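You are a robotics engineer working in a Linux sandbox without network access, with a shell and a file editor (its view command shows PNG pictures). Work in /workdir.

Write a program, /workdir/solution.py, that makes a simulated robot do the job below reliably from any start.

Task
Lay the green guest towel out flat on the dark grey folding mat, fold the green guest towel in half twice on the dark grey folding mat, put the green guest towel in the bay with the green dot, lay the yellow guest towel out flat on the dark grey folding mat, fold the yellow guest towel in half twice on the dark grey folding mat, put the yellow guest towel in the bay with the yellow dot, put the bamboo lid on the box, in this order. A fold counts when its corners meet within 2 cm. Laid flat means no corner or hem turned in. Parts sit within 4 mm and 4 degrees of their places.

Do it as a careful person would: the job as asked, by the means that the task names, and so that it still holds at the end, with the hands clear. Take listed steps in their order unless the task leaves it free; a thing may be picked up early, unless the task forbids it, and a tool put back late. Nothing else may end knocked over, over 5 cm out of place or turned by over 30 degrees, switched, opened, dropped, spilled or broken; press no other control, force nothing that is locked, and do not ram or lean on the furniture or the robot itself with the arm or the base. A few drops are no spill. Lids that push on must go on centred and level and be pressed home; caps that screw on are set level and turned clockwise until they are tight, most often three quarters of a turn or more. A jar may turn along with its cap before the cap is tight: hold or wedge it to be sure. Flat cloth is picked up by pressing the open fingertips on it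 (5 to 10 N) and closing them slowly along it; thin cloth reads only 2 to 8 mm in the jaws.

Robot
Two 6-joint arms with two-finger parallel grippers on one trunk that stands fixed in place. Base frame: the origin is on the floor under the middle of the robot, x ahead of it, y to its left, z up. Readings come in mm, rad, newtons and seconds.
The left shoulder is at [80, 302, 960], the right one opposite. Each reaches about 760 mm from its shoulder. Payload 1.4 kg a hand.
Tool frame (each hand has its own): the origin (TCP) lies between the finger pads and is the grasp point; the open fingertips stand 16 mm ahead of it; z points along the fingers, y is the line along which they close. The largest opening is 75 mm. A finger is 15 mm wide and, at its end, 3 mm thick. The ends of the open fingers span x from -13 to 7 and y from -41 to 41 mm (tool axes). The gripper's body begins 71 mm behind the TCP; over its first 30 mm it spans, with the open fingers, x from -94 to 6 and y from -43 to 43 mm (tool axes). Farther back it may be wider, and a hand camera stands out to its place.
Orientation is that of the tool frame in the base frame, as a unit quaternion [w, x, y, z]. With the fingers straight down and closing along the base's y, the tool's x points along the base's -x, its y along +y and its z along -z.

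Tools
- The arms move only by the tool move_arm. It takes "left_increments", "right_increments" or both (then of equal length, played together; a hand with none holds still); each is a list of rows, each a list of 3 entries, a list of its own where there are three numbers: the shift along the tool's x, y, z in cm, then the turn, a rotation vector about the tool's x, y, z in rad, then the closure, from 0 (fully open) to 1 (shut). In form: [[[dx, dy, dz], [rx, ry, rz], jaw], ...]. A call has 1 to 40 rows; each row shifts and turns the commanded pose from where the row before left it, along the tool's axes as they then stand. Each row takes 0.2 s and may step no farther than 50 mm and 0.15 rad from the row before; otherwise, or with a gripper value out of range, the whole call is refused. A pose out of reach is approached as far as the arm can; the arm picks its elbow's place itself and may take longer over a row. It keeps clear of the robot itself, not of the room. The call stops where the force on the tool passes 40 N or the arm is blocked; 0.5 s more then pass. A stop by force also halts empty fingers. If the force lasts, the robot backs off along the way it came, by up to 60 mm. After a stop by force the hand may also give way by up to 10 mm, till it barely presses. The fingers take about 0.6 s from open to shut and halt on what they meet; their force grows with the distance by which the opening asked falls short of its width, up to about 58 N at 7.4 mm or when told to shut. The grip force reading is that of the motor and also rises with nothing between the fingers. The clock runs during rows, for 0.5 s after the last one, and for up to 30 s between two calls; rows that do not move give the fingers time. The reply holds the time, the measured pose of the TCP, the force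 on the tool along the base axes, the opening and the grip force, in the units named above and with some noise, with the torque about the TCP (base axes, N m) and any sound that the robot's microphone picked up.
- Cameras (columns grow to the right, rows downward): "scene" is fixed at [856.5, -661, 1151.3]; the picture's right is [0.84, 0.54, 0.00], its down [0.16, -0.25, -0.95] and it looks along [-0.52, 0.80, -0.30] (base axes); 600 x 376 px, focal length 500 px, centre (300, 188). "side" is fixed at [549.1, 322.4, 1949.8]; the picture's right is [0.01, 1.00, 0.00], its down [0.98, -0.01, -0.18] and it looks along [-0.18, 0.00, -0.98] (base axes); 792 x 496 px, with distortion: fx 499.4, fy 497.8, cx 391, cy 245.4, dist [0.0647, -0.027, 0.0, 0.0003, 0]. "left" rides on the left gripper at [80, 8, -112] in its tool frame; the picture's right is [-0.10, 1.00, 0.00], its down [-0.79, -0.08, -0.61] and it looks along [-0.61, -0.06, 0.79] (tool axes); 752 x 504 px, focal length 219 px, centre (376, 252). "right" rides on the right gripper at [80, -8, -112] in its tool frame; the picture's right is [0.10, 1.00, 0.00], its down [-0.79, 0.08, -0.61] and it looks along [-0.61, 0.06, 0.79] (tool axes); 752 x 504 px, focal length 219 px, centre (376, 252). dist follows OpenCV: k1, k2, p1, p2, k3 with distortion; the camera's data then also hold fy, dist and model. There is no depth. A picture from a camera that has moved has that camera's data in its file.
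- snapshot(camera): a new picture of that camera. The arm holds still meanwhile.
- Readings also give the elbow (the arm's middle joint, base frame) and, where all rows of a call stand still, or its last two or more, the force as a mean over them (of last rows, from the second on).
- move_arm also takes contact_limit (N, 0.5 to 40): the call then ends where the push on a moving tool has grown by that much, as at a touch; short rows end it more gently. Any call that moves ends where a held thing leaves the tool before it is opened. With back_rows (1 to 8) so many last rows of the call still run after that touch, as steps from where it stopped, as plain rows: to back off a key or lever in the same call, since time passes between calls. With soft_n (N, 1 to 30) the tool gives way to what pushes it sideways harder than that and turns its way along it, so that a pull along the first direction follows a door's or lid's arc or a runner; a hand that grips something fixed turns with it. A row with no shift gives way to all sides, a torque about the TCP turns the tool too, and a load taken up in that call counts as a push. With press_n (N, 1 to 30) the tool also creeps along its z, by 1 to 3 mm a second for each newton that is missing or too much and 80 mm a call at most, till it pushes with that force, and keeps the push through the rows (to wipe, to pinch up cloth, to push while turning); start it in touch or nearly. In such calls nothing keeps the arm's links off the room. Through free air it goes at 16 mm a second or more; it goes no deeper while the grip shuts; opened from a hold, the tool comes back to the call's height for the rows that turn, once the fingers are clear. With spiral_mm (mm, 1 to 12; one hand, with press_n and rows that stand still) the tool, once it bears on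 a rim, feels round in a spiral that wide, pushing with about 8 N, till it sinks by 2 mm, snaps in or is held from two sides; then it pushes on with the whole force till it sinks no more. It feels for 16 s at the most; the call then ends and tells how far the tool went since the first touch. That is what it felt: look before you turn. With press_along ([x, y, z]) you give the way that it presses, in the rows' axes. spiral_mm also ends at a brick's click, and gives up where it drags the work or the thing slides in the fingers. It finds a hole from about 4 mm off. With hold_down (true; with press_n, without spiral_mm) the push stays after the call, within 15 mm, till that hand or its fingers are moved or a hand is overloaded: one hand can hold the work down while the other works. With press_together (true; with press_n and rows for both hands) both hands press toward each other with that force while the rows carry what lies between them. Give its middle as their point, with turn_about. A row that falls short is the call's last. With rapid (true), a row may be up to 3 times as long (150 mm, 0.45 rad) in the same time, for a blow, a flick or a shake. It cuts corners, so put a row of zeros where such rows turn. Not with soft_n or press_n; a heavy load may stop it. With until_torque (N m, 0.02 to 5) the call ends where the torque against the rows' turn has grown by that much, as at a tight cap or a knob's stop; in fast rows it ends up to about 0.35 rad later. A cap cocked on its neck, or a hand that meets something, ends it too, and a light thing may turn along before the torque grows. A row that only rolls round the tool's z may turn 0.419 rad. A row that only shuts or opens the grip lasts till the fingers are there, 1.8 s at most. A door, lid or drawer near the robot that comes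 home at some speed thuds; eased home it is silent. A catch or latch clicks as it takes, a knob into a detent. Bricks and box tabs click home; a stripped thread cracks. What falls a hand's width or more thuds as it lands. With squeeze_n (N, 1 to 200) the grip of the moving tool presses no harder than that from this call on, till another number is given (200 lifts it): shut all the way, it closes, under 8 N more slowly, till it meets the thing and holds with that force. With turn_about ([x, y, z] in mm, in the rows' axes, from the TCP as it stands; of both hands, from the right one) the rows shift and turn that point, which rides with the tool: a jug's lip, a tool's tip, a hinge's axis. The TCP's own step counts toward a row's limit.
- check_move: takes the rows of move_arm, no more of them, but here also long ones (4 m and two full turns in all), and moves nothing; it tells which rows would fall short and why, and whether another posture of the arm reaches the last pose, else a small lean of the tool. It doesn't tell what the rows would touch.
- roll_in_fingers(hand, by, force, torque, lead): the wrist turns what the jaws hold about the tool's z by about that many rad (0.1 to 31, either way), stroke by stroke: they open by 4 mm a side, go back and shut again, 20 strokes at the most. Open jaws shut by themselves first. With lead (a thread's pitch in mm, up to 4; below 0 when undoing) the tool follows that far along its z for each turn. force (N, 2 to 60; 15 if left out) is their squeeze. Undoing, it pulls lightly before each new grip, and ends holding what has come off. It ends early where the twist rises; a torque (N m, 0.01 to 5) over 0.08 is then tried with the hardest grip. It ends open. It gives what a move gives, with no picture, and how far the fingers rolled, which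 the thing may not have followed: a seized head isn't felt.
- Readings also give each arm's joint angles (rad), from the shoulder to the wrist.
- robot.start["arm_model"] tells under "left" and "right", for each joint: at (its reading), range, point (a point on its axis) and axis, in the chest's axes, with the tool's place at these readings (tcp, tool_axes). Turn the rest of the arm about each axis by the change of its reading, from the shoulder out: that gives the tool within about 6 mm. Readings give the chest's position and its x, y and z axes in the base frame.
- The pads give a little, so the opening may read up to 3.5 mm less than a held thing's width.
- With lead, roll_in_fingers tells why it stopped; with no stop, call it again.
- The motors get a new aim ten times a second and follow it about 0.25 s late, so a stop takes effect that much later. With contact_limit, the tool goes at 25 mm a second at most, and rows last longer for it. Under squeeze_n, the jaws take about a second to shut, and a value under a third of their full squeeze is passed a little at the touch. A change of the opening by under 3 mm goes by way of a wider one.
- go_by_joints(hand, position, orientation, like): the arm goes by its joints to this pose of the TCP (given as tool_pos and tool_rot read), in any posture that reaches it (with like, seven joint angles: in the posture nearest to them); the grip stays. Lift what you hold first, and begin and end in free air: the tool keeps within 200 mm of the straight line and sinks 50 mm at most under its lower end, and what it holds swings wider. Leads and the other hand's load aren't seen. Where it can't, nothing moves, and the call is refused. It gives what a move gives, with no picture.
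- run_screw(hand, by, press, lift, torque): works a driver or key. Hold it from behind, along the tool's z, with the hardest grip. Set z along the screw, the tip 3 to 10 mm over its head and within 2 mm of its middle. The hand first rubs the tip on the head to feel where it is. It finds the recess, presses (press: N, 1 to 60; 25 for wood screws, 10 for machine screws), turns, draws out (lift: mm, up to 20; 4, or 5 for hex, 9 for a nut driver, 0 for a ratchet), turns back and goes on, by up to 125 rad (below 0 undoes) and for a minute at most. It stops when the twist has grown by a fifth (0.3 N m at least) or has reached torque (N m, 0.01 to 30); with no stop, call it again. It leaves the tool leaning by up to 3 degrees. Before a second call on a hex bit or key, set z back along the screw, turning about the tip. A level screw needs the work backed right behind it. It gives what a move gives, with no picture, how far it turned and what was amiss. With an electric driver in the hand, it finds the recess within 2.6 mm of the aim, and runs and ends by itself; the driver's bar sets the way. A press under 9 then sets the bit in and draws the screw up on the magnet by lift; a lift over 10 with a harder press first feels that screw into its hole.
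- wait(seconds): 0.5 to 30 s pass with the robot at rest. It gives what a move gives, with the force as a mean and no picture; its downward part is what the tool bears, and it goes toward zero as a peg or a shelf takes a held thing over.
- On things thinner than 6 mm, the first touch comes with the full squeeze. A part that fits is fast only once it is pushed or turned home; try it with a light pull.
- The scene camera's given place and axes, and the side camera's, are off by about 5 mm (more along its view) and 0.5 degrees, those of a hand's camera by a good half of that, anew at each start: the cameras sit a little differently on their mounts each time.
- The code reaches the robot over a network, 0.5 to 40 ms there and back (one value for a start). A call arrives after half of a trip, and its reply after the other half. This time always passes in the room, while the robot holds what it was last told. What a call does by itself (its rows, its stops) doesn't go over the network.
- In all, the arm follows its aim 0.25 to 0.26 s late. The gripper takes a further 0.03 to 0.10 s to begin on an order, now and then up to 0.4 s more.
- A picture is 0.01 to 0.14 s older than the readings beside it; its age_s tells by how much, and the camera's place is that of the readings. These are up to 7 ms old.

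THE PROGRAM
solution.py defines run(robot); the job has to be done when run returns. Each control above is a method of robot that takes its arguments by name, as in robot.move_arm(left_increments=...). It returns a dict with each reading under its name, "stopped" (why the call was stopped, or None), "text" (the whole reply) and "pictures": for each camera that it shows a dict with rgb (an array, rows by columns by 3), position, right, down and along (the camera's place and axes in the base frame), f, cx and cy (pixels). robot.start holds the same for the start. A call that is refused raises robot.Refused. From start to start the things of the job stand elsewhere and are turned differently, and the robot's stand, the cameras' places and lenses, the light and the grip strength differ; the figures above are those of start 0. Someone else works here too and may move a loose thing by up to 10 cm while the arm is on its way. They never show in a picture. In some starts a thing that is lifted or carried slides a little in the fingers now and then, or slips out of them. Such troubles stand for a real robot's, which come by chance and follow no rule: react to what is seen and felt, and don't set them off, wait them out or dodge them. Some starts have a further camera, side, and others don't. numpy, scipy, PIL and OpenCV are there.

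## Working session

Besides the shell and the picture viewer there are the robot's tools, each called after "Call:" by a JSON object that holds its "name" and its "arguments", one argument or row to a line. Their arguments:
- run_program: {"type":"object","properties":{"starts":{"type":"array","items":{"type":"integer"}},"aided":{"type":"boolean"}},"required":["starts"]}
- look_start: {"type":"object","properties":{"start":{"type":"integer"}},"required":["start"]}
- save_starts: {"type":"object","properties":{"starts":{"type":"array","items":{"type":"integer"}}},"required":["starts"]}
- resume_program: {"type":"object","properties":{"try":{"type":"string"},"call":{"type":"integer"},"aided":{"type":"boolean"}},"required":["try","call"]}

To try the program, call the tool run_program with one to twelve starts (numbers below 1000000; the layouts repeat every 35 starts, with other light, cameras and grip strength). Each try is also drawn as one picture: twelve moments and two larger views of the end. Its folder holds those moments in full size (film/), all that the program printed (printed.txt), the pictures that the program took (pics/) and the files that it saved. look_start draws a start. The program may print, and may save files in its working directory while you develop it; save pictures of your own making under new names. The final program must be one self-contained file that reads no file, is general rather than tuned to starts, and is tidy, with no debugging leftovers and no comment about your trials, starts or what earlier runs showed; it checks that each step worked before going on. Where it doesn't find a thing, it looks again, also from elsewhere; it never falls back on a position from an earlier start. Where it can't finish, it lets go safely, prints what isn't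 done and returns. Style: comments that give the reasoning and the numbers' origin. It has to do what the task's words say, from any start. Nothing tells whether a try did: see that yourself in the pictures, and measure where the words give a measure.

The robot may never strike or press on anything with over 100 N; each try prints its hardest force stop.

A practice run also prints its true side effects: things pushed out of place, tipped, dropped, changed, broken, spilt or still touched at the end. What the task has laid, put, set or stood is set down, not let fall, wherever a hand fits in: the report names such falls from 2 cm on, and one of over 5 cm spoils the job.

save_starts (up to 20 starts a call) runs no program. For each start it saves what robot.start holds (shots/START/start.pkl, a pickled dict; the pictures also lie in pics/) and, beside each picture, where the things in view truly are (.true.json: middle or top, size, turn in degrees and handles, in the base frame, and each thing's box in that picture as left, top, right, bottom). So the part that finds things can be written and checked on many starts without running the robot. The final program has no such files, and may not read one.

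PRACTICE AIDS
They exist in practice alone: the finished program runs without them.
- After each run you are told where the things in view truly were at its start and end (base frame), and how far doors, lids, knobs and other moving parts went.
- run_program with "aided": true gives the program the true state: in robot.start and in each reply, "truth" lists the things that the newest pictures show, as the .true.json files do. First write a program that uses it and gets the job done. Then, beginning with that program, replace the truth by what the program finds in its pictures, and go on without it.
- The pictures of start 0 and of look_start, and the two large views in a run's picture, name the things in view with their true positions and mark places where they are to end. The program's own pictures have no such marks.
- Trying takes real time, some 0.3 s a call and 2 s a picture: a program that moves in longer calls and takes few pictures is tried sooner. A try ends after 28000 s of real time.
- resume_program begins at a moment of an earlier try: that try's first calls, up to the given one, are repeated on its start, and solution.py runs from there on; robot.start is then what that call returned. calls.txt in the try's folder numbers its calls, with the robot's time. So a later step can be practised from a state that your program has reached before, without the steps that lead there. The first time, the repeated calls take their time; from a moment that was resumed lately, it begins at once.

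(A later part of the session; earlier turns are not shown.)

```bash
cd /workdir && ls && cat solution.py && cat dev.py && wc -l src/*.py
```

```text
__pycache__
aft.py
aft2.py
bays.py
build.py
cl.pkl
cl.py
cl2.pkl
cl2.py
cl3.py
cu.py
cz.py
cz1.py
det.py
dev.py
dist.py
errfit.py
ev.sh
ex2.py
ex3.py
ex4.py
ex5.py
ex6.py
f1m.py
f1r.py
f1s.py
f1stat.py
f2.py
f2s.py
f2v.py
first.py
hue.py
kin.py
loc.py
mc.py
mc2.py
mock.py
mont.py
opt.py
pics
pix.py
pk.py
pk2.py
pr.py
pr2.py
pv.sh
raw.py
rg.py
rim.py
rk.pkl
rk.py
rkch.pkl
rounds.py
runs
sa.pkl
sa.py
seq.py
shots
show.py
sol_060.py
solution.py
src
src_031
src_050
src_061
src_062
src_063
src_064
src_065
st2.py
start0
story.py
summ.py
sw.py
t1.py
t10.py
t11.py
t12.py
t13.py
t2.py
t3.py
t4.py
t5.py
t6.py
t7.py
t8.py
t9.py
t_mat.py
top.py
tv.py
uf.py
view
vis.py
watch.sh
import sys; sys.path.insert(0,'/workdir')
from dev import *
def run(robot): Dev(robot).job(2900)
import time, pickle, glob, os
def load():
    src=''.join(open(f).read() for f in sorted(glob.glob('/workdir/src/*.py')))
    return src
import linecache; _s=load(); linecache.cache['src']=(len(_s),None,_s.splitlines(True),'src'); exec(compile(_s,'src','exec'),globals())
class Rec:
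    """wraps the robot: logs calls, saves pictures with the truth"""
    def __init__(s,robot):
        s._r=robot; s.start=robot.start; s.Refused=robot.Refused; s.f=open('log.txt','w'); s.t0=time.time(); s.last=robot.start; s.truth={}; s.n=0; s.tag=''; s.shots=[]; s.quiet=False
        s._t(robot.start)
    def _t(s,r):
        for t in r.get('truth') or []: s.truth[t['name']]=t
    def T(s,name): return [t for n,t in s.truth.items() if name in n][0]
    def corners(s,c='green'): return np.array(s.T(c+' guest')['own_corners'])
    def log(s,*a): print('[%.0f/%.1f]'%(time.time()-s.t0,s.last['time']),*[np.round(x,1).tolist() if isinstance(x,np.ndarray) else (round(x,2) if isinstance(x,float) else x) for x in a],file=s.f,flush=True)
    def tlog(s,c):
        t=s.T(c+' guest'); s.log('   truth',c,np.array(t['own_corners']).astype(int).tolist(),t['lies_open'],t['top_z'])
    def __getattr__(s,name):
        def f(**k):
            r=getattr(s._r,name)(**k); s._t(r); s.calls=getattr(s,'__dict__').get('calls',0)+1
            if name=='snapshot':
                c=k['camera']; P=r['pictures'][c]; s.n+=1; fn=f's{s.n:03d}_{s.tag}_{c}.png'
                cv2.imwrite(fn,np.asarray(P['rgb'])[...,::-1])
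                s.shots.append(dict(file=fn,cam=c,call=s.calls,pic={a:b for a,b in P.items() if a!='rgb'},truth=list(s.truth.values()),r={a:b for a,b in s.last.items() if a not in('pictures','truth','text','arm_model')}))
                pickle.dump(s.shots,open('shots.pkl','wb'))
            elif 'time' in r:
                s.last=r
                odd=[l[:150] for l in r['text'].split('\n') if any(w in l for w in('short','sound','heard','stopped'))]
                if odd or not s.quiet:
                    s.log('#%d'%s.calls,*[x for h in HANDS if h+'_increments' in k for x in(h[0].upper(),len(k[h+'_increments']),np.array(r[h+'_tool_pos']).round().astype(int),'F',np.array(r.get(h+'_mean force',r[h+'_wrist_force'])),'w',r[h+'_grip_width'],r[h+'_grip_force'])],*odd)
            return r
        return f
TOP=[c for c in (globals().get(n) for n in('Job','Packer','Folder','Spreader')) if c][0]
def startno(): return int(os.getcwd().split('start')[-1].split('_')[0])
def runno(): return int(os.getcwd().split('/')[-1][:3])
class TimeUp(Exception): pass
class Dev(TOP):
    def __init__(s,robot,state=None):
        s.rec=Rec(robot); s.rec.quiet=True; super().__init__(s.rec); s.log=s.rec.log; s.states={}; s.nshape=0; s.viewids=[]
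        if state:
            run,call=state; S=pickle.load(open(glob.glob('/workdir/runs/%s/states.pkl'%run)[0],'rb')); d=S[max(k for k in S if k<=call)]
            s.rec.calls=call; s.rec.truth={**d['truth'],**s.rec.truth}
            for a,(e,i) in zip(s.arms,d['arms']): a.errors,a.information=e,i; a.resync(); a.jaw=1. if a.width<20 else a.jaw
            for k in('mat','work','box','lid'): setattr(s,k,Block(*d[k]))
            s.places=d['places']
    def layers(s,c,N,E,tag):
        """L1..L4 relative to their mean; the order is fixed after fold 1"""
        if not s.aided(): return
        C=s.tc(c)
        if tag=='F2' or not hasattr(s,'ord'):
            if hasattr(s,'C1'):
                A=s.C1; e=(A-A.mean(0))@E; fx=sorted([k for k in range(4) if e[k]>0],key=lambda k:A[k,2]); mv=sorted([k for k in range(4) if e[k]<=0],key=lambda k:-A[k,2]); s.ord=fx+mv
                if len(s.ord)==4: D=A[s.ord]; s.log('   strip: L2-L1',np.round([(D[1]-D[0])@E,(D[1]-D[0])@N]).astype(int),'L3-L4',np.round([-(D[2]-D[3])@E,(D[2]-D[3])@N]).astype(int))
            else: s.ord=list(np.argsort(C[:,2]))
        C=C[s.ord]; D=C-C[:2].mean(0)
        s.log('  ',tag.ljust(8),'e',np.round(D@E).astype(int),'n',np.round(D@N).astype(int),'z',C[:,2].astype(int)-740,'XY',round(max(dist(a,b) for a in C for b in C)),'top',int(s.rec.T(c+' guest')['top_z'])-740)
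    def outer_corner(s,c,view,near,out,layers):
        r=super().outer_corner(c,view,near,out,layers)
        if layers==1 and s.aided():
            C=s.tc(c); t=min(C,key=lambda q:dist(q,near)+2*q[2]); s.log('   lower seen-true',(r-t)[:2],'near-true',(near-t)[:2],'z',t[2]-740)
            s.lowers=getattr(s,'lowers',[])+[dict(view=s.rec.n,call=s.rec.calls,near=near,out=out,true=t,colour=c)]; pickle.dump(s.lowers,open('lowers.pkl','wb'))
            if getattr(s,'cheat',0): return t
        return r
    def pairs(s,strip,tag):
        if not s.aided(): return
        C=strip.local(s.tc(s.colour)); o=[sorted([q for q in C if q[1]*k>0],key=lambda q:-q[2]) for k in(1,-1)]
        if all(len(x)==2 for x in o): s.log('  ',tag,'L',(o[0][0]-o[0][1])[[1,0,2]].round().astype(int),'R',(o[1][0]-o[1][1])[[1,0,2]].round().astype(int),'low',*[x[1][[1,0]].round().astype(int) for x in o])
    def call(s,control,**k):
        if (time.time()-s.rec.t0>s.cap or os.path.exists('/workdir/STOP')) and all(a.jaw<0.9 for a in s.arms): raise TimeUp()
        return super().call(control,**k)
    cap=1e9; nfold=0
    def job(s,cap):
        s.cap=cap
        try: s.work_through(); s.log('FINISHED')
        except TimeUp: s.log('time up')
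        except Exception: import traceback; s.log('CRASH',traceback.format_exc())
    def take_out(s,c): s.log('TAKE OUT'); return super().take_out(c)
    def get_bearings(s): super().get_bearings(); s.report()
    def save(s):
        if s.lid:
            s.states[s.rec.calls]=dict(arms=[(a.errors,a.information) for a in s.arms],places=dict(s.places),truth=dict(s.rec.truth),**{k:(b.p,b.yaw,b.half,b.top) for k in('mat','work','box','lid') for b in [getattr(s,k)]})
            pickle.dump(s.states,open('states.pkl','wb'))
    def look(s,arm):
        v=super().look(arm); s.rec.shots[-1]['fit']=(v.p,v.R,v.fits); pickle.dump(s.rec.shots,open('shots.pkl','wb')); s.viewids.append(s.rec.n); s.save(); return v
    def towel(s,c,**k):
        s.viewids=[]; s.colour=c; return super().towel(c,**k)
    def own(s,p):
        """truth -> the program's frame"""
        m=s.rec.T('folding mat'); return (np.array(p,float)-m['top'])@rot(UP*np.radians(m['yaw']+90))@s.mat.R.T+s.mat.p
    def tc(s,c): return s.own(s.rec.corners(c))
    def aided(s): return bool(s.rec.truth)
    def report(s):
        if not s.aided(): return
        m=s.rec.T('folding mat'); out=['mat',s.mat.p[:2]-m['top'][:2],np.degrees(s.mat.yaw)-m['yaw']-90,'work',s.mat.local(s.work.p)[:2],round(np.degrees(s.work.yaw-s.mat.yaw))]
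        for n,b in(('towel box',s.box),('lid',s.lid)):
            t=s.rec.T(n); out+=[n,(b.p-s.own(t['centre']))[:2],wrap(np.degrees(b.yaw-s.mat.yaw)-t['yaw']+m['yaw'],180)]
        s.log(*out,'fits',[x['fit'][2] for x in s.rec.shots if 'fit' in x])
    def note(s,kind,*a):
        if kind=='shape':
            c,sh,tips=a; s.nshape+=1; s.colour=c; t=s.rec.T(c+' guest') if s.aided() else None
            C=s.tc(c) if t else np.zeros((0,3)); s.C=C
            s.log('SHAPE',s.nshape,'#%d'%s.rec.calls,c,'area %.2f'%(sh.area/62500),'whole' if sh.whole else 'PART',*(['open',t['lies_open'],'top',int(t['top_z'])] if t else []),*(['far-left-near-right',np.linalg.norm(q-np.roll(q,1,0),axis=1).astype(int),'diag',int(dist(q[0],q[2])),int(dist(q[1],q[3]))] if tips is not None and (q:=np.roll(tips,-int(np.argmax(s.work.local(tips)@vec(1,1,0))),0)) is not None else []),'at',s.work.local(sh.middle)[:2].astype(int))
            s.rec.f.flush(); s.shapes=getattr(s,'shapes',[])+[dict(n=s.nshape,colour=c,views=list(s.viewids),C=C,call=s.rec.calls,grips=[],truth=t,middle=sh.middle)]; pickle.dump(s.shapes,open('shapes.pkl','wb'))
        elif kind=='choice':
            s.shapes[-1]['grips']=a[1]; s.shapes[-1].setdefault('tried',[]).append(a); pickle.dump(s.shapes,open('shapes.pkl','wb'))
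            s.log('   choice',float(a[0]),*[('c' if k else 'h')+('%d:%d'%(d.argmin(),d.min()) if len(d) else '') for p,k in a[1] for d in [np.linalg.norm((s.C-p)[:,:2],axis=1)]])
        elif kind=='pinched':
            if s.aided():
                for x in a[0]: s.look(x)
                C=s.tc(s.colour); T=[x.pose[0]+TIP*x.pose[1][:,2] for x in a[0]]; y=[x.pose[1][:,1] for x in a[0]][0]; y=y*np.sign(y@(heading(s.work.yaw)+heading(s.work.yaw+np.pi/2))); m=np.mean(T,0)
                s.log('   pinched: corners along closing line',np.round((C-m)@y).astype(int),'miss',*[np.round(t-sp)[:2].astype(int) for t,(sp,_) in zip(T,a[0].values())])
        elif kind=='folded':
            c,k,sh,b,ex=a; s.log('FOLD%d'%k,'#%d'%s.rec.calls,c,'size',b.half*2,'filled',float(ex),'area %.3f'%(sh.area/62500),'yaw',int(np.degrees(b.yaw-s.work.yaw))); s.C1=s.tc(c) if k==1 and s.aided() else getattr(s,'C1',None); s.C1 is None and delattr(s,'C1')
            s.folds=getattr(s,'folds',[])+[dict(k=k,colour=c,views=list(s.viewids),C=s.tc(c) if s.aided() else None,call=s.rec.calls,block=(b.p,b.yaw,b.half),excess=ex)]; pickle.dump(s.folds,open('folds.pkl','wb'))
        elif kind=='closeup':
            s.closeups=getattr(s,'closeups',[])+[dict(zip('colour corner N E boxed drop outward'.split(),a),view=s.rec.n,call=s.rec.calls,C=s.tc(a[0]) if s.aided() else None)]; pickle.dump(s.closeups,open('closeups.pkl','wb'))
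        elif kind=='corners': s.closeups[-1]['seen']=a[0]
        elif kind=='resting': s.closeups[-1]['resting']=a[0]; pickle.dump(s.closeups,open('closeups.pkl','wb'))
        elif kind=='apart':
            f=s.closeups[-1]; C=f['C']
            if C is not None and f['drop']==LAYER: C=C[np.argsort([dist(c,f['corner']) for c in C])[:2]]
            s.log('CHECK','bay' if f['boxed'] else 'strip' if f['drop']==LAYER else 'stack','#%d'%s.rec.calls,'seen',round(a[0]),'only',round(farthest(f['seen'])),'true',round(farthest(C)) if C is not None else '?','tol',a[1],'out',f['outward'])
        elif kind=='layers': s.layers(*a)
        elif kind=='upper': s.pairs(a[0],'held'); s.log('   shifts',*[a[0].local(a[0].p+x)[[1,0]] for x in a[3].values()])
        elif kind=='upper laid': s.hand_view(s.left); s.pairs(a[0],'laid'); s.log('   miss',*[a[0].local(a[0].p+x.pose[0]-x.goal[0])[[1,0,2]] for x in s.arms])
        elif kind=='strip':
            st,ends,side,ap=a; s.pairs(st,'PAIRS'); s.log('   strip side',side,'L',*[x for k in(1,-1) for x in [((ends[k][0]-ends[k][1])@st.R)[[1,0]],'R']][:-1],'uneven',float(ap),'tol',s.tolerance)
        elif kind=='caught': s.log('   pinch',*a)
        elif kind=='stage':
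            if s.aided() and getattr(s,'trace',0): s.rec.tag=a[0]; a[0]=='top' or s.hand_view(a[1]); s.rec.tag='end'
            if s.aided() and (getattr(s,'trace',0) or a[0]=='top'):
                tag,arm,E,N=a[:4]; A=s.C1; e=(A-A.mean(0))@E; o=sorted([k for k in range(4) if e[k]>0],key=lambda k:A[k,2])+sorted([k for k in range(4) if e[k]<=0],key=lambda k:-A[k,2])
                C=s.tc(s.colour)[o]; D=C-arm.tip; F=np.c_[E,N,UP]
                s.log('  ',tag.ljust(8),'tip',np.round((arm.tip-at(A.mean(0),740))@F).astype(int),'lean %.2f'%(arm.pose[1][:,2]@N),'e',np.round(D@E).astype(int),'n',np.round(D@N).astype(int),'z',C[:,2].astype(int)-740,*(['seen-true',np.round((a[4]-C[:2].mean(0))@F[:,:2]),'seen-end',np.round((a[4]-a[5])@F[:,:2])] if tag=='top' else []))
        elif kind in('stowed','over bay'):
            s.layers(*a,kind)
            if s.aided() and kind=='stowed': s.log('STOWED #%d'%s.rec.calls,'off bay (e,n)',(s.own(s.rec.T(a[0]+' guest')['centre'])-s.bay(a[0]))@np.c_[a[2],a[1]],'box moved',(s.own(s.rec.T('towel box')['centre'])-s.box.p)@np.c_[a[2],a[1]])
        elif kind=='room':
            s.log('ROOM #%d'%s.rec.calls,a[0],'area %.2f'%(a[1].area/62500),'depth',float(a[2])); s.shapes=getattr(s,'shapes',[])+[dict(n=0,colour=a[0],views=list(s.viewids),C=s.tc(a[0]) if s.aided() else np.zeros((0,3)),middle=a[1].middle,call=s.rec.calls,grips=[])]
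        elif kind=='end':
            arm,way,flap,d=a; s.log('   end',arm.name,'way',int(round(way@s.work.R[:,1])),'flap',float(flap),'moved',float(d@way),'z',float(arm.tip[2]-740))
        elif kind=='box':
            s.log('BOX #%d'%s.rec.calls,'score',a[1],'doubt',a[2],'moved',(a[0].p-s.box.p)[:2],*(['est-true',(a[0].p-s.own(s.rec.T('towel box')['centre']))[:2]] if s.aided() else []))
        elif kind=='lid':
            s.log('LID #%d'%s.rec.calls,'score',a[1],'doubt',a[2]); s.box and s.lidlog(a[0])
        elif kind=='lifted':
            s.aided() and s.hand_view(a[0]); s.log('   hand',a[0].pose[0],'F',a[0].force,'w',a[0].width); s.lidlog(s.box)
        else: s.log('  ',kind,*a)
    def lidlog(s,b):
        if s.aided():
            t=s.rec.T('lid'); x=s.rec.T('towel box'); m=s.rec.T('folding mat')
            s.log('   est-true',(b.p-s.own(t['centre']))[:2],wrap(np.degrees(b.yaw-s.mat.yaw)-t['yaw']+m['yaw'],180),'lid-box',np.subtract(t['centre'],x['centre'])[:2],wrap(t['yaw']-x['yaw'],180),'z',t['foot_top_z'],'tilt',t['tilt'],'box',np.subtract(x['centre'],m['top'])[:2])
    def rel(s,n,c='green',tag=''):
        if not s.aided(): return
        C=s.tc(c); e=np.cross(UP,n); D=C-C.mean(0); t=s.rec.T(c+' guest')
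        s.log('  ',tag,'n',np.round(D@n).astype(int),'e',np.round(D@e).astype(int),'z',C[:,2].astype(int)-740,'xy',round(max(dist(a,b) for a in C for b in C)),'3d',round(max(np.linalg.norm(a-b) for a in C for b in C)),t['lies_open'],int(t['top_z']))
   255 src/a_base.py
   205 src/b_cam.py
   235 src/c_clear.py
   123 src/d_find.py
   231 src/e_cloth.py
   217 src/f_look.py
   474 src/g_flat.py
   278 src/h_fold.py
   298 src/i_pack.py
    66 src/j_job.py
  2382 total
```

```bash
cd /workdir && cat src/j_job.py src/i_pack.py && cat build.py watch.sh
```

```text
# ---------------------------------------------------------------------------------------------
# The job
# ---------------------------------------------------------------------------------------------

# Until how many seconds of work on a towel its corners may be seen how far apart. The measure is good to 2 mm, so the
# first figures keep to the task's 20 mm; the last ones settle for less rather than leave the towel out of the box.
TOLERANCES = ((1100, 19), (1500, 20), (1750, 22), (1950, 28), (2300, 60))
TRIES = 40


class Job(Packer):

    def do_towel(self, colour, waiting):
        """Flat, folded twice, into its bay; whatever comes out uneven is opened and begun again from the flat towel."""
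        self.waiting, self.open_corner = waiting, None
        self.work = self.choose_work()
        begun, carried, boxed = self.reply["time"], False, False
        for _ in range(TRIES):
            self.tolerance = next((apart for until, apart in TOLERANCES if self.reply["time"] < begun + until), None)
            if self.tolerance is None:
                break
            try:
                if boxed:
                    boxed = False
                    self.take_out(colour)
                tips = self.lay_flat(colour)
                carried = False
                try:
                    stack = self.fold_twice(colour, tips)
                except Uneven as uneven:
                    self.note("trouble", str(uneven))
                    self.places[colour] = self.work.p
                    self.lay_out(uneven.grips)
                    continue
                carried = True
                self.put_away(colour, *stack)
                boxed = True
                self.check_bay(colour)
                self.note("done", colour)
                return
            except Trouble as trouble:
                # A towel that is not on the table has slipped out of the fingers in its bay.
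                boxed = boxed or (carried and isinstance(trouble, Lost))
                self.recover(trouble)
        raise Trouble(f"the {colour} towel is not folded and in its bay")

    def work_through(self):
        steps = [("finding the mat, the box and the lid", self.get_bearings),
                 ("the green towel", lambda: self.do_towel("green", "yellow")),
                 ("the yellow towel", lambda: self.do_towel("yellow", None)),
                 ("the lid", self.put_lid_on)]
        for k, (_, step) in enumerate(steps):
            try:
                step()
            except Trouble as trouble:
                self.recover(trouble)
                print(f"Stopped: {trouble}. Not done: {', '.join(name for name, _ in steps[k:])}.")
                break
        with contextlib.suppress(Trouble):
            self.reach({})


def run(robot):
    Job(robot).work_through()


# ---------------------------------------------------------------------------------------------
# Box and lid
# ---------------------------------------------------------------------------------------------

STACK_WIDTH, STACK_FLAP = 66.0, 50.0        # as END_WIDTH and END_FLAP, for twice as many layers
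STACK_ASIDE = 28.0                          # from the middle of the open end toward the corners
STACK_SKEW = 0.19                           # held off its middle, the stack hangs askew by this angle
# How far short of its place the pinched end is, and how high over the table; the stack hangs by 105 mm.
STOW_PATH = ((72, 108), (50, 86), (22, 61), (0, 34), (0, 26))


def walls(box):
    """The box's sides and its divider."""
    long, short = CASE
    return ([Block(box.point(0, y * (short - WALL / 2)), box.yaw, (long, WALL / 2), BOX_TOP) for y in (-1, 1)]
            + [Block(box.point(x * (long - WALL / 2), 0), box.yaw, (WALL / 2, short), BOX_TOP) for x in (-1, 0, 1)])


def on_rim(views, bay, colour):
    """Whether, in all views that show it, some stretch of the walls' top has the tint of the towel in the bay from one
    side to the other. On a scale from the wood (0) to the towel (1), bare walls stay under 0.2."""
    rim = Outline(rectangle(*bay.half - WALL / 2, 0, BAMBOO_EDGE)).placed(at(bay.p, bay.top), bay.R)
    across, along = (axis[:, None, None] for axis in (np.cross(rim.along, UP), rim.along))
    band = rim.points[:, None, None] + across * np.arange(-6, 7, 1.5)[:, None, None] + along * np.linspace(-8, 8, 9)[:, None]
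    middle = Map(Block(bay.p, bay.yaw, (25, 25), TABLE + 5 * LAYER), 5.0).points
    shares = []
    for view in views:
        tint, towel = (cloth_tint(view.sample(view.pixels(points)), colour) for points in (band.reshape(len(band), -1, 3), middle))
        tint = tint.reshape(band.shape[:3]).mean(2).min(1)
        if np.isfinite(tint).any() and np.isfinite(towel).any():
            shares.append((tint - np.nanmedian(tint)) / max(np.nanmedian(towel) - np.nanmedian(tint), 0.05))
    return bool(shares) and bool((np.fmin.reduce(shares) > 0.6).any())


def inner_fingertip(stack, end):
    """Where it stands on a stack that is to be taken up, from the stack's middle."""
    return (stack.half[1] - STACK_FLAP) * end + STACK_ASIDE * stack.R[:, 0]


class Packer(Folder):
    """Puts folded towels into the box, and the lid on it."""

    open_corner = None      # of the towel last laid in a bay: the directions of its hems and of its open end

    def bay(self, colour):
        return self.box.point(-BAY if colour == "green" else BAY, 0)

    def find_box(self):
        views = []
        for turn in (0, 0.35, -0.35):
            views += self.survey(self.box.p, turn)
            with contextlib.suppress(Trouble):
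                self.box = self.box_in(views)
                return
        raise Trouble("the box was not found")

    def put_away(self, colour, stack, end):
        """A stack that no hand can take to its bay from where it lies is first slid to the nearest place where one can."""
        self.find_box()
        for _ in range(3):
            if self.stow(colour, stack, end):
                return
            self.slide(colour, stack, lambda there: self.stowing(colour, there, end))
            stack, end = self.find_stack(colour, stack.yaw, end)
        raise Trouble("no hand reaches both the folded towel and its bay")

    def stowing(self, colour, stack, end):
        """The best way to take a stack to its bay, None if there is none: the hand's stand on the stack, its waypoints
        to over the bay, down into it and out again, and the turn from the stack's place to the bay."""
        hems, inner = stack.R[:, 0], inner_fingertip(stack, end)
        spot = stack.p + inner + STACK_WIDTH / 2 * end
        skew = STACK_SKEW * np.sign(np.cross(end, hems)[2])
        options = []
        for arm, yaw in itertools.product(self.arms, (stack.yaw, stack.yaw + np.pi)):
            take = level_lean(arm, spot, yaw, self.blocks, STACK_WIDTH + 8, 0, 8)
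            for quarter, ahead in itertools.product(range(4 * (take is not None)), (6, 2, -2)):
                # It lands centred if the pinch comes down 6 mm ahead of its place; the walls may not leave room for that.
                turn = wrap(self.box.yaw + quarter * np.pi / 2 - stack.yaw)
                grip = self.bay(colour) + rot(UP * turn) @ (inner + ahead * end - 5 * hems)
                way = rot(UP * (turn + skew)) @ end
                put = level_lean(arm, grip + 18 * way, yaw + turn + skew, walls(self.box), 45, take, 24)
                if put is not None:
                    options.append((abs(take) + abs(put) + 0.3 * abs(turn) - 0.03 * ahead, arm, facing(yaw, take),
                                    facing(yaw + turn + skew, put), grip, way, rot(UP * turn)))
        for cost, arm, take, put, grip, way, turn in sorted(options, key=lambda option: option[0]):
            stands = {arm: (spot, tipped(take, -end, END_TILT))}
            over = [Way(touching(spot - 35 * end, take, 70), take, 0, 0), Way(touching(spot - 80 * end, take, 185), take),
                    Way(touching(grip - 72 * way, put, 185), put)]
            down = [Way(touching(grip - short * way, put, height), put) for short, height in STOW_PATH]
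            # The inner finger stays while they open, so that the flap can only fall outward.
            out = [Way(touching(grip + beyond * way, put, height), put, 45) for beyond, height in ((18, 26), (26, 86), (26, 136))]
            with self.among(walls(self.box) + [self.lid]):
                if self.route(standing(stands, 70, width=STACK_WIDTH),
                              [standing(stands, 8, push=9)] + [{arm: pose} for pose in over + down + out]):
                    self.note('stow', arm.name, cost, take[:, 2], put[:, 2], turn[0], (grip - self.bay(colour)) @ turn @ end)
                    return stands, over, down, out, turn
        return None

    def stow(self, colour, stack, end):
        """Pinch the stack's open end as that of the strip before, which locks its four layers together near their
        corners. It hangs from there, and is laid into its bay with the creased side first."""
        stowing = self.stowing(colour, stack, end)
        if stowing is None:
            return False
        stands, over, down, out, turn = stowing
        arm, = stands
        self.pinch(stands, [STACK_WIDTH], height=8, push=9)
        self.places[colour] = self.work.p
        with self.among(walls(self.box)):
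            try:
                self.move({arm: over}, step=30, rest=1)
                self.check_hold([arm])
                self.look(arm)
                self.note("over bay", colour, turn @ stack.R[:, 0], turn @ end)
                self.settle([arm], 2.0)
                self.move({arm: down}, step=15)
                self.settle([arm], 3.0)
            except Trouble:
                if arm.width > HOLDING:
                    self.trail(arm)
                raise
            self.open_corner = turn @ stack.R[:, 0], turn @ end
            self.move({arm: out[0]}, rows=4, rest=1)
            self.move({arm: out[1:]}, step=15)
        self.outlines.pop(colour)
        self.note("stowed", colour, *self.open_corner)
        return True

    def check_bay(self, colour):
        corner = at(self.bay(colour) + 60 * sum(self.open_corner), BOX_FLOOR + 4.3 * LAYER)
        corners = self.open_corners(colour, corner, *self.open_corner, 2 * LAYER)
        self.note("apart", farthest(corners), self.tolerance + 1.5)
        if farthest(corners) > self.tolerance + 1.5:
            raise Trouble("the towel's corners have come apart in the bay")
        if on_rim(self.survey(self.box.p), Block(self.bay(colour), self.box.yaw, (BAY, CASE[1]), BOX_TOP), colour):
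            raise Trouble("a layer of the towel hangs over the rim of its bay")

    def take_out(self, colour):
        """Pinch the top layer in the bay, toward its corner, and lay the towel out on the mat."""
        options = [(abs(lean) + dist(spot, arm.foot) / 1000 - out / 25 - 0.5 * (eighth % 2), arm, spot, facing(yaw, lean))
                   for out in (35, 25, 15) for spot in [self.bay(colour) + out * sum(self.open_corner or ())]
                   for arm in self.arms for eighth in range(8) for yaw in [self.box.yaw + eighth * np.pi / 4]
                   for lean in [level_lean(arm, spot, yaw, walls(self.box), PINCH_WIDTH, 0.1, 12)] if lean is not None]
        if not options:
            raise Trouble("no hand reaches into the bay")
        _, arm, spot, R = min(options, key=lambda option: option[0])
        with self.among(walls(self.box)):
            self.pinch({arm: (spot, R)}, **{**PEEL, "height": 14})
            self.places[colour], self.open_corner = self.work.p, None
            self.trail(arm)

    def find_lid(self, rise=0.0):
        """Look at the lid from above and from the side; if it is not where it was, over the whole table."""
        arm = min(self.arms, key=lambda arm: dist(self.lid.p, arm.foot))
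        views = []
        for x, y, z, yaw, lean in ((-20, -90 * arm.side, 230, 0.5 * arm.side, 0.3), (-10, 0, 200, 0, 0.25)):
            p = at(self.lid.p, TABLE + z + rise) + self.work.R @ vec(x, y, 0)
            p = arm.nearer(vec(max(p[0], 280), p[1], p[2]), 0.6)
            self.reach({arm: Way(p, arm.downward(p, self.work.yaw + yaw, lean), OPEN, 0)})
            views.append(self.look(arm))
        try:
            self.lid = self.lid_in(views, Block(self.lid.p, self.lid.yaw, (320, 240), TABLE), rise, [] if rise else [self.box])
        except Trouble:
            if rise:
                raise
            views = [view for y in (-250, 0, 250) for view in self.survey(self.mat.point(0, y))]
            self.lid = self.lid_in(views, self.whole_table(), 0, [self.box])

    def knob_stands(self, arm, lid, rise=0.0):
        """The hand's poses on the knob, in the lid's frame, that it can reach there: fingertips 5 mm over the plate."""
        poses = []
        for lean in np.arange(-0.3, 0.76, 0.075):
            for turn in (0, np.pi):
                R = facing(turn, lean)
                p = UP * (PLUG + PLATE + 5) - TIP * R[:, 2] + 3 * R[:, 0]
                if all(can_stand(arm, lid.point(*p) + UP * (rise + up), lid.R @ R, [], 45) for up in (0, 45)):
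                    poses.append((round(lean, 3), p, R))
        return poses

    def lid_grip(self, rise, target, target_rise):
        """The arm and its pose on the knob with which the lid can be taken to target; None if no arm reaches both."""
        options = [(abs(lean - 0.1) + dist(target.p, arm.foot) / 1000, arm, p, R, goal) for arm in self.arms
                   for lean, p, R in self.knob_stands(arm, self.lid, rise)
                   for goal in (target, Block(target.p, target.yaw + np.pi, CASE, target.top))
                   if any(np.allclose(R, other) for _, _, other in self.knob_stands(arm, goal, target_rise))]
        return min(options, key=lambda option: option[0])[1:] if options else None

    def move_lid(self, rise, target, target_rise):
        """Carry the lid by its knob, low over the table, from rise to target. False if no arm reaches both."""
        grip = self.lid_grip(rise, target, target_rise)
        if grip is None:
            return False
        arm, p, R, goal = grip
        start = self.lid

        def holding(lid, height, **rest):
            return {arm: Way(lid.point(*p) + UP * height, lid.R @ R, **rest)}

        def beside_box(lid):
            """Next to the box, on the side where that lid is."""
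            return Block(self.box.point(0, np.sign(self.box.local(lid.p)[1]) * (2 * CASE[1] + 35)), goal.yaw, CASE, TABLE)

        with self.among([]):
            self.reach(holding(start, rise + 70, width=50))
            self.look(arm)
            self.move(holding(start, rise + 25), step=25)
            self.settle([arm], 1.0)
            self.move(holding(start, rise), rows=3)
            self.settle([arm], 1.5)
            self.move({arm: Way(width=0)}, rest=1)
            self.note("knob", arm.width)
            if not 12 < arm.width < 28:
                raise Trouble("the knob is not in the fingers")
            try:
                # The arm sags by some 12 mm under the lid.
                self.move(holding(start, rise + 35), step=15)
                if rise:
                    self.move(holding(beside_box(goal), rise + 35), step=20)
                if target_rise:
                    self.move(holding(beside_box(start), 35), step=25)
                    self.move(holding(beside_box(start), target_rise + 35), step=15)
                self.move(holding(goal, target_rise + 35), step=20, rest=1)
                self.settle([arm], 1.0)
                self.look(arm)
                self.note("lifted", arm)
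                self.move(holding(goal, target_rise + PLUG + 4), step=10)
                self.settle([arm], 0.7)
                self.note("lifted", arm)
                # The push bends the arm aside, so the plug goes in first. If one end of it stands on the rim, the knob
                # is 4 mm higher than when it is seated, and the lid is shifted until it drops in.
                for x, y in ((0, 0), (8, 0), (-8, 0), (0, 6), (0, -6)):
                    shifted_lid = Block(goal.point(x, y), goal.yaw, CASE, goal.top)
                    self.move(holding(shifted_lid, target_rise, push=2), rows=4)
                    if not target_rise:
                        break
                    self.move(holding(shifted_lid, target_rise, push=15), rows=3, rest=1)
                    seated = arm.pose[0][2] < arm.goal[0][2]
                    self.note("lifted", arm)
                    self.move({arm: Way(push=0)}, rows=2)
                    if seated:
                        break
            finally:
                # Wherever the carrying ended, the lid is under the hand.
                held_p, held_R = arm.pose
                turn = held_R @ R.T
                self.lid = Block(held_p - turn @ p, bearing(turn[:, 0]), CASE, TABLE + PLUG + PLATE)
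                self.lid.top += SEAT * self.box.covers(self.lid.p)
            self.move({arm: Way(width=50, push=0)}, rest=1)
            self.move(holding(goal, target_rise + 70), step=25)
        return True

    def press_lid(self):
        """Press either end of the lid home with the fingertips. Returns how far each end stands over its seat."""
        heights = []
        seated = BOX_TOP + PLATE - TABLE
        for x in (-130, 130):
            spot = self.box.point(x, 0)
            arm = min(self.arms, key=lambda arm: dist(spot, arm.foot))
            while spot[0] < 285:        # nearer than this, the hand would meet the robot
                spot = spot + 5 * unit(self.box.p - spot)
            stands = {arm: (spot, arm.leaned(at(spot, BOX_TOP + 70), facing(arm.outward(spot), 0.1), 0.3))}
            self.reach(standing(stands, seated + 55, width=0, push=0))
            self.look(arm)
            with self.among([]):
                self.move(standing(stands, seated + 15), step=25)
                self.move(standing(stands, seated + 3, push=12), rows=4, rest=1)
                heights.append(arm.tip[2] - TABLE - seated)
                self.move(standing(stands, seated + 55, push=0), rows=3)
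        self.note("pressed", *heights)
        return heights

    def lid_sits(self):
        heights = self.press_lid()
        self.find_lid(SEAT)
        # Pressed, a seated lid reads 1 to 5 mm under its height; an end whose plug is on the rim, 7 mm more.
        # The plug centres a seated lid, so its place is checked only to within what both estimates may be off.
        return max(heights) < 1.5 and dist(self.lid.p, self.box.p) < 8 and abs(wrap(self.lid.yaw - self.box.yaw, np.pi)) < 0.04

    def put_lid_on(self):
        """Where no arm reaches both the lid and the box, or the lid does not sit, it goes by way of the mat."""
        stopover = Block(self.work.p, self.box.yaw, CASE, TABLE)
        for _ in range(8):
            try:
                if self.box.covers(self.lid.p):
                    if self.lid_sits():
                        return
                    self.move_lid(SEAT, stopover, 0)
                    continue
                self.find_lid()
                if self.lid_grip(0, self.box, SEAT):
                    self.find_box()
                if not (self.move_lid(0, self.box, SEAT) or self.move_lid(0, stopover, 0)):
                    break
            except Trouble as trouble:
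                self.recover(trouble)
        raise Trouble("the lid is not on the box")
"""src/*.py -> solution.py, without the note() statements"""
import ast, glob, re, sys
src=''.join(open(f).read() for f in sorted(glob.glob('/workdir/src/*.py')))
lines=src.split('\n'); drop=set()
for n in ast.walk(ast.parse(src)):
    if isinstance(n,ast.Expr) and isinstance(n.value,ast.Call) and isinstance(n.value.func,ast.Attribute) and n.value.func.attr=='note':
        drop|=set(range(n.lineno-1,n.end_lineno))
out='\n'.join(l for k,l in enumerate(lines) if k not in drop)
ast.parse(out); assert '.note(' not in out
open(sys.argv[1] if len(sys.argv)>1 else '/workdir/solution.py','w').write(out)
print(len(out.split('\n')),'lines')
#!/bin/bash
# stop the batch once three tries have crashed
for i in $(seq 1 700); do sleep 10; n=$(grep -l CRASH /workdir/runs/$1*/log.txt 2>/dev/null | wc -l); if [ $n -ge 3 ]; then touch /workdir/STOP; exit; fi; done
```

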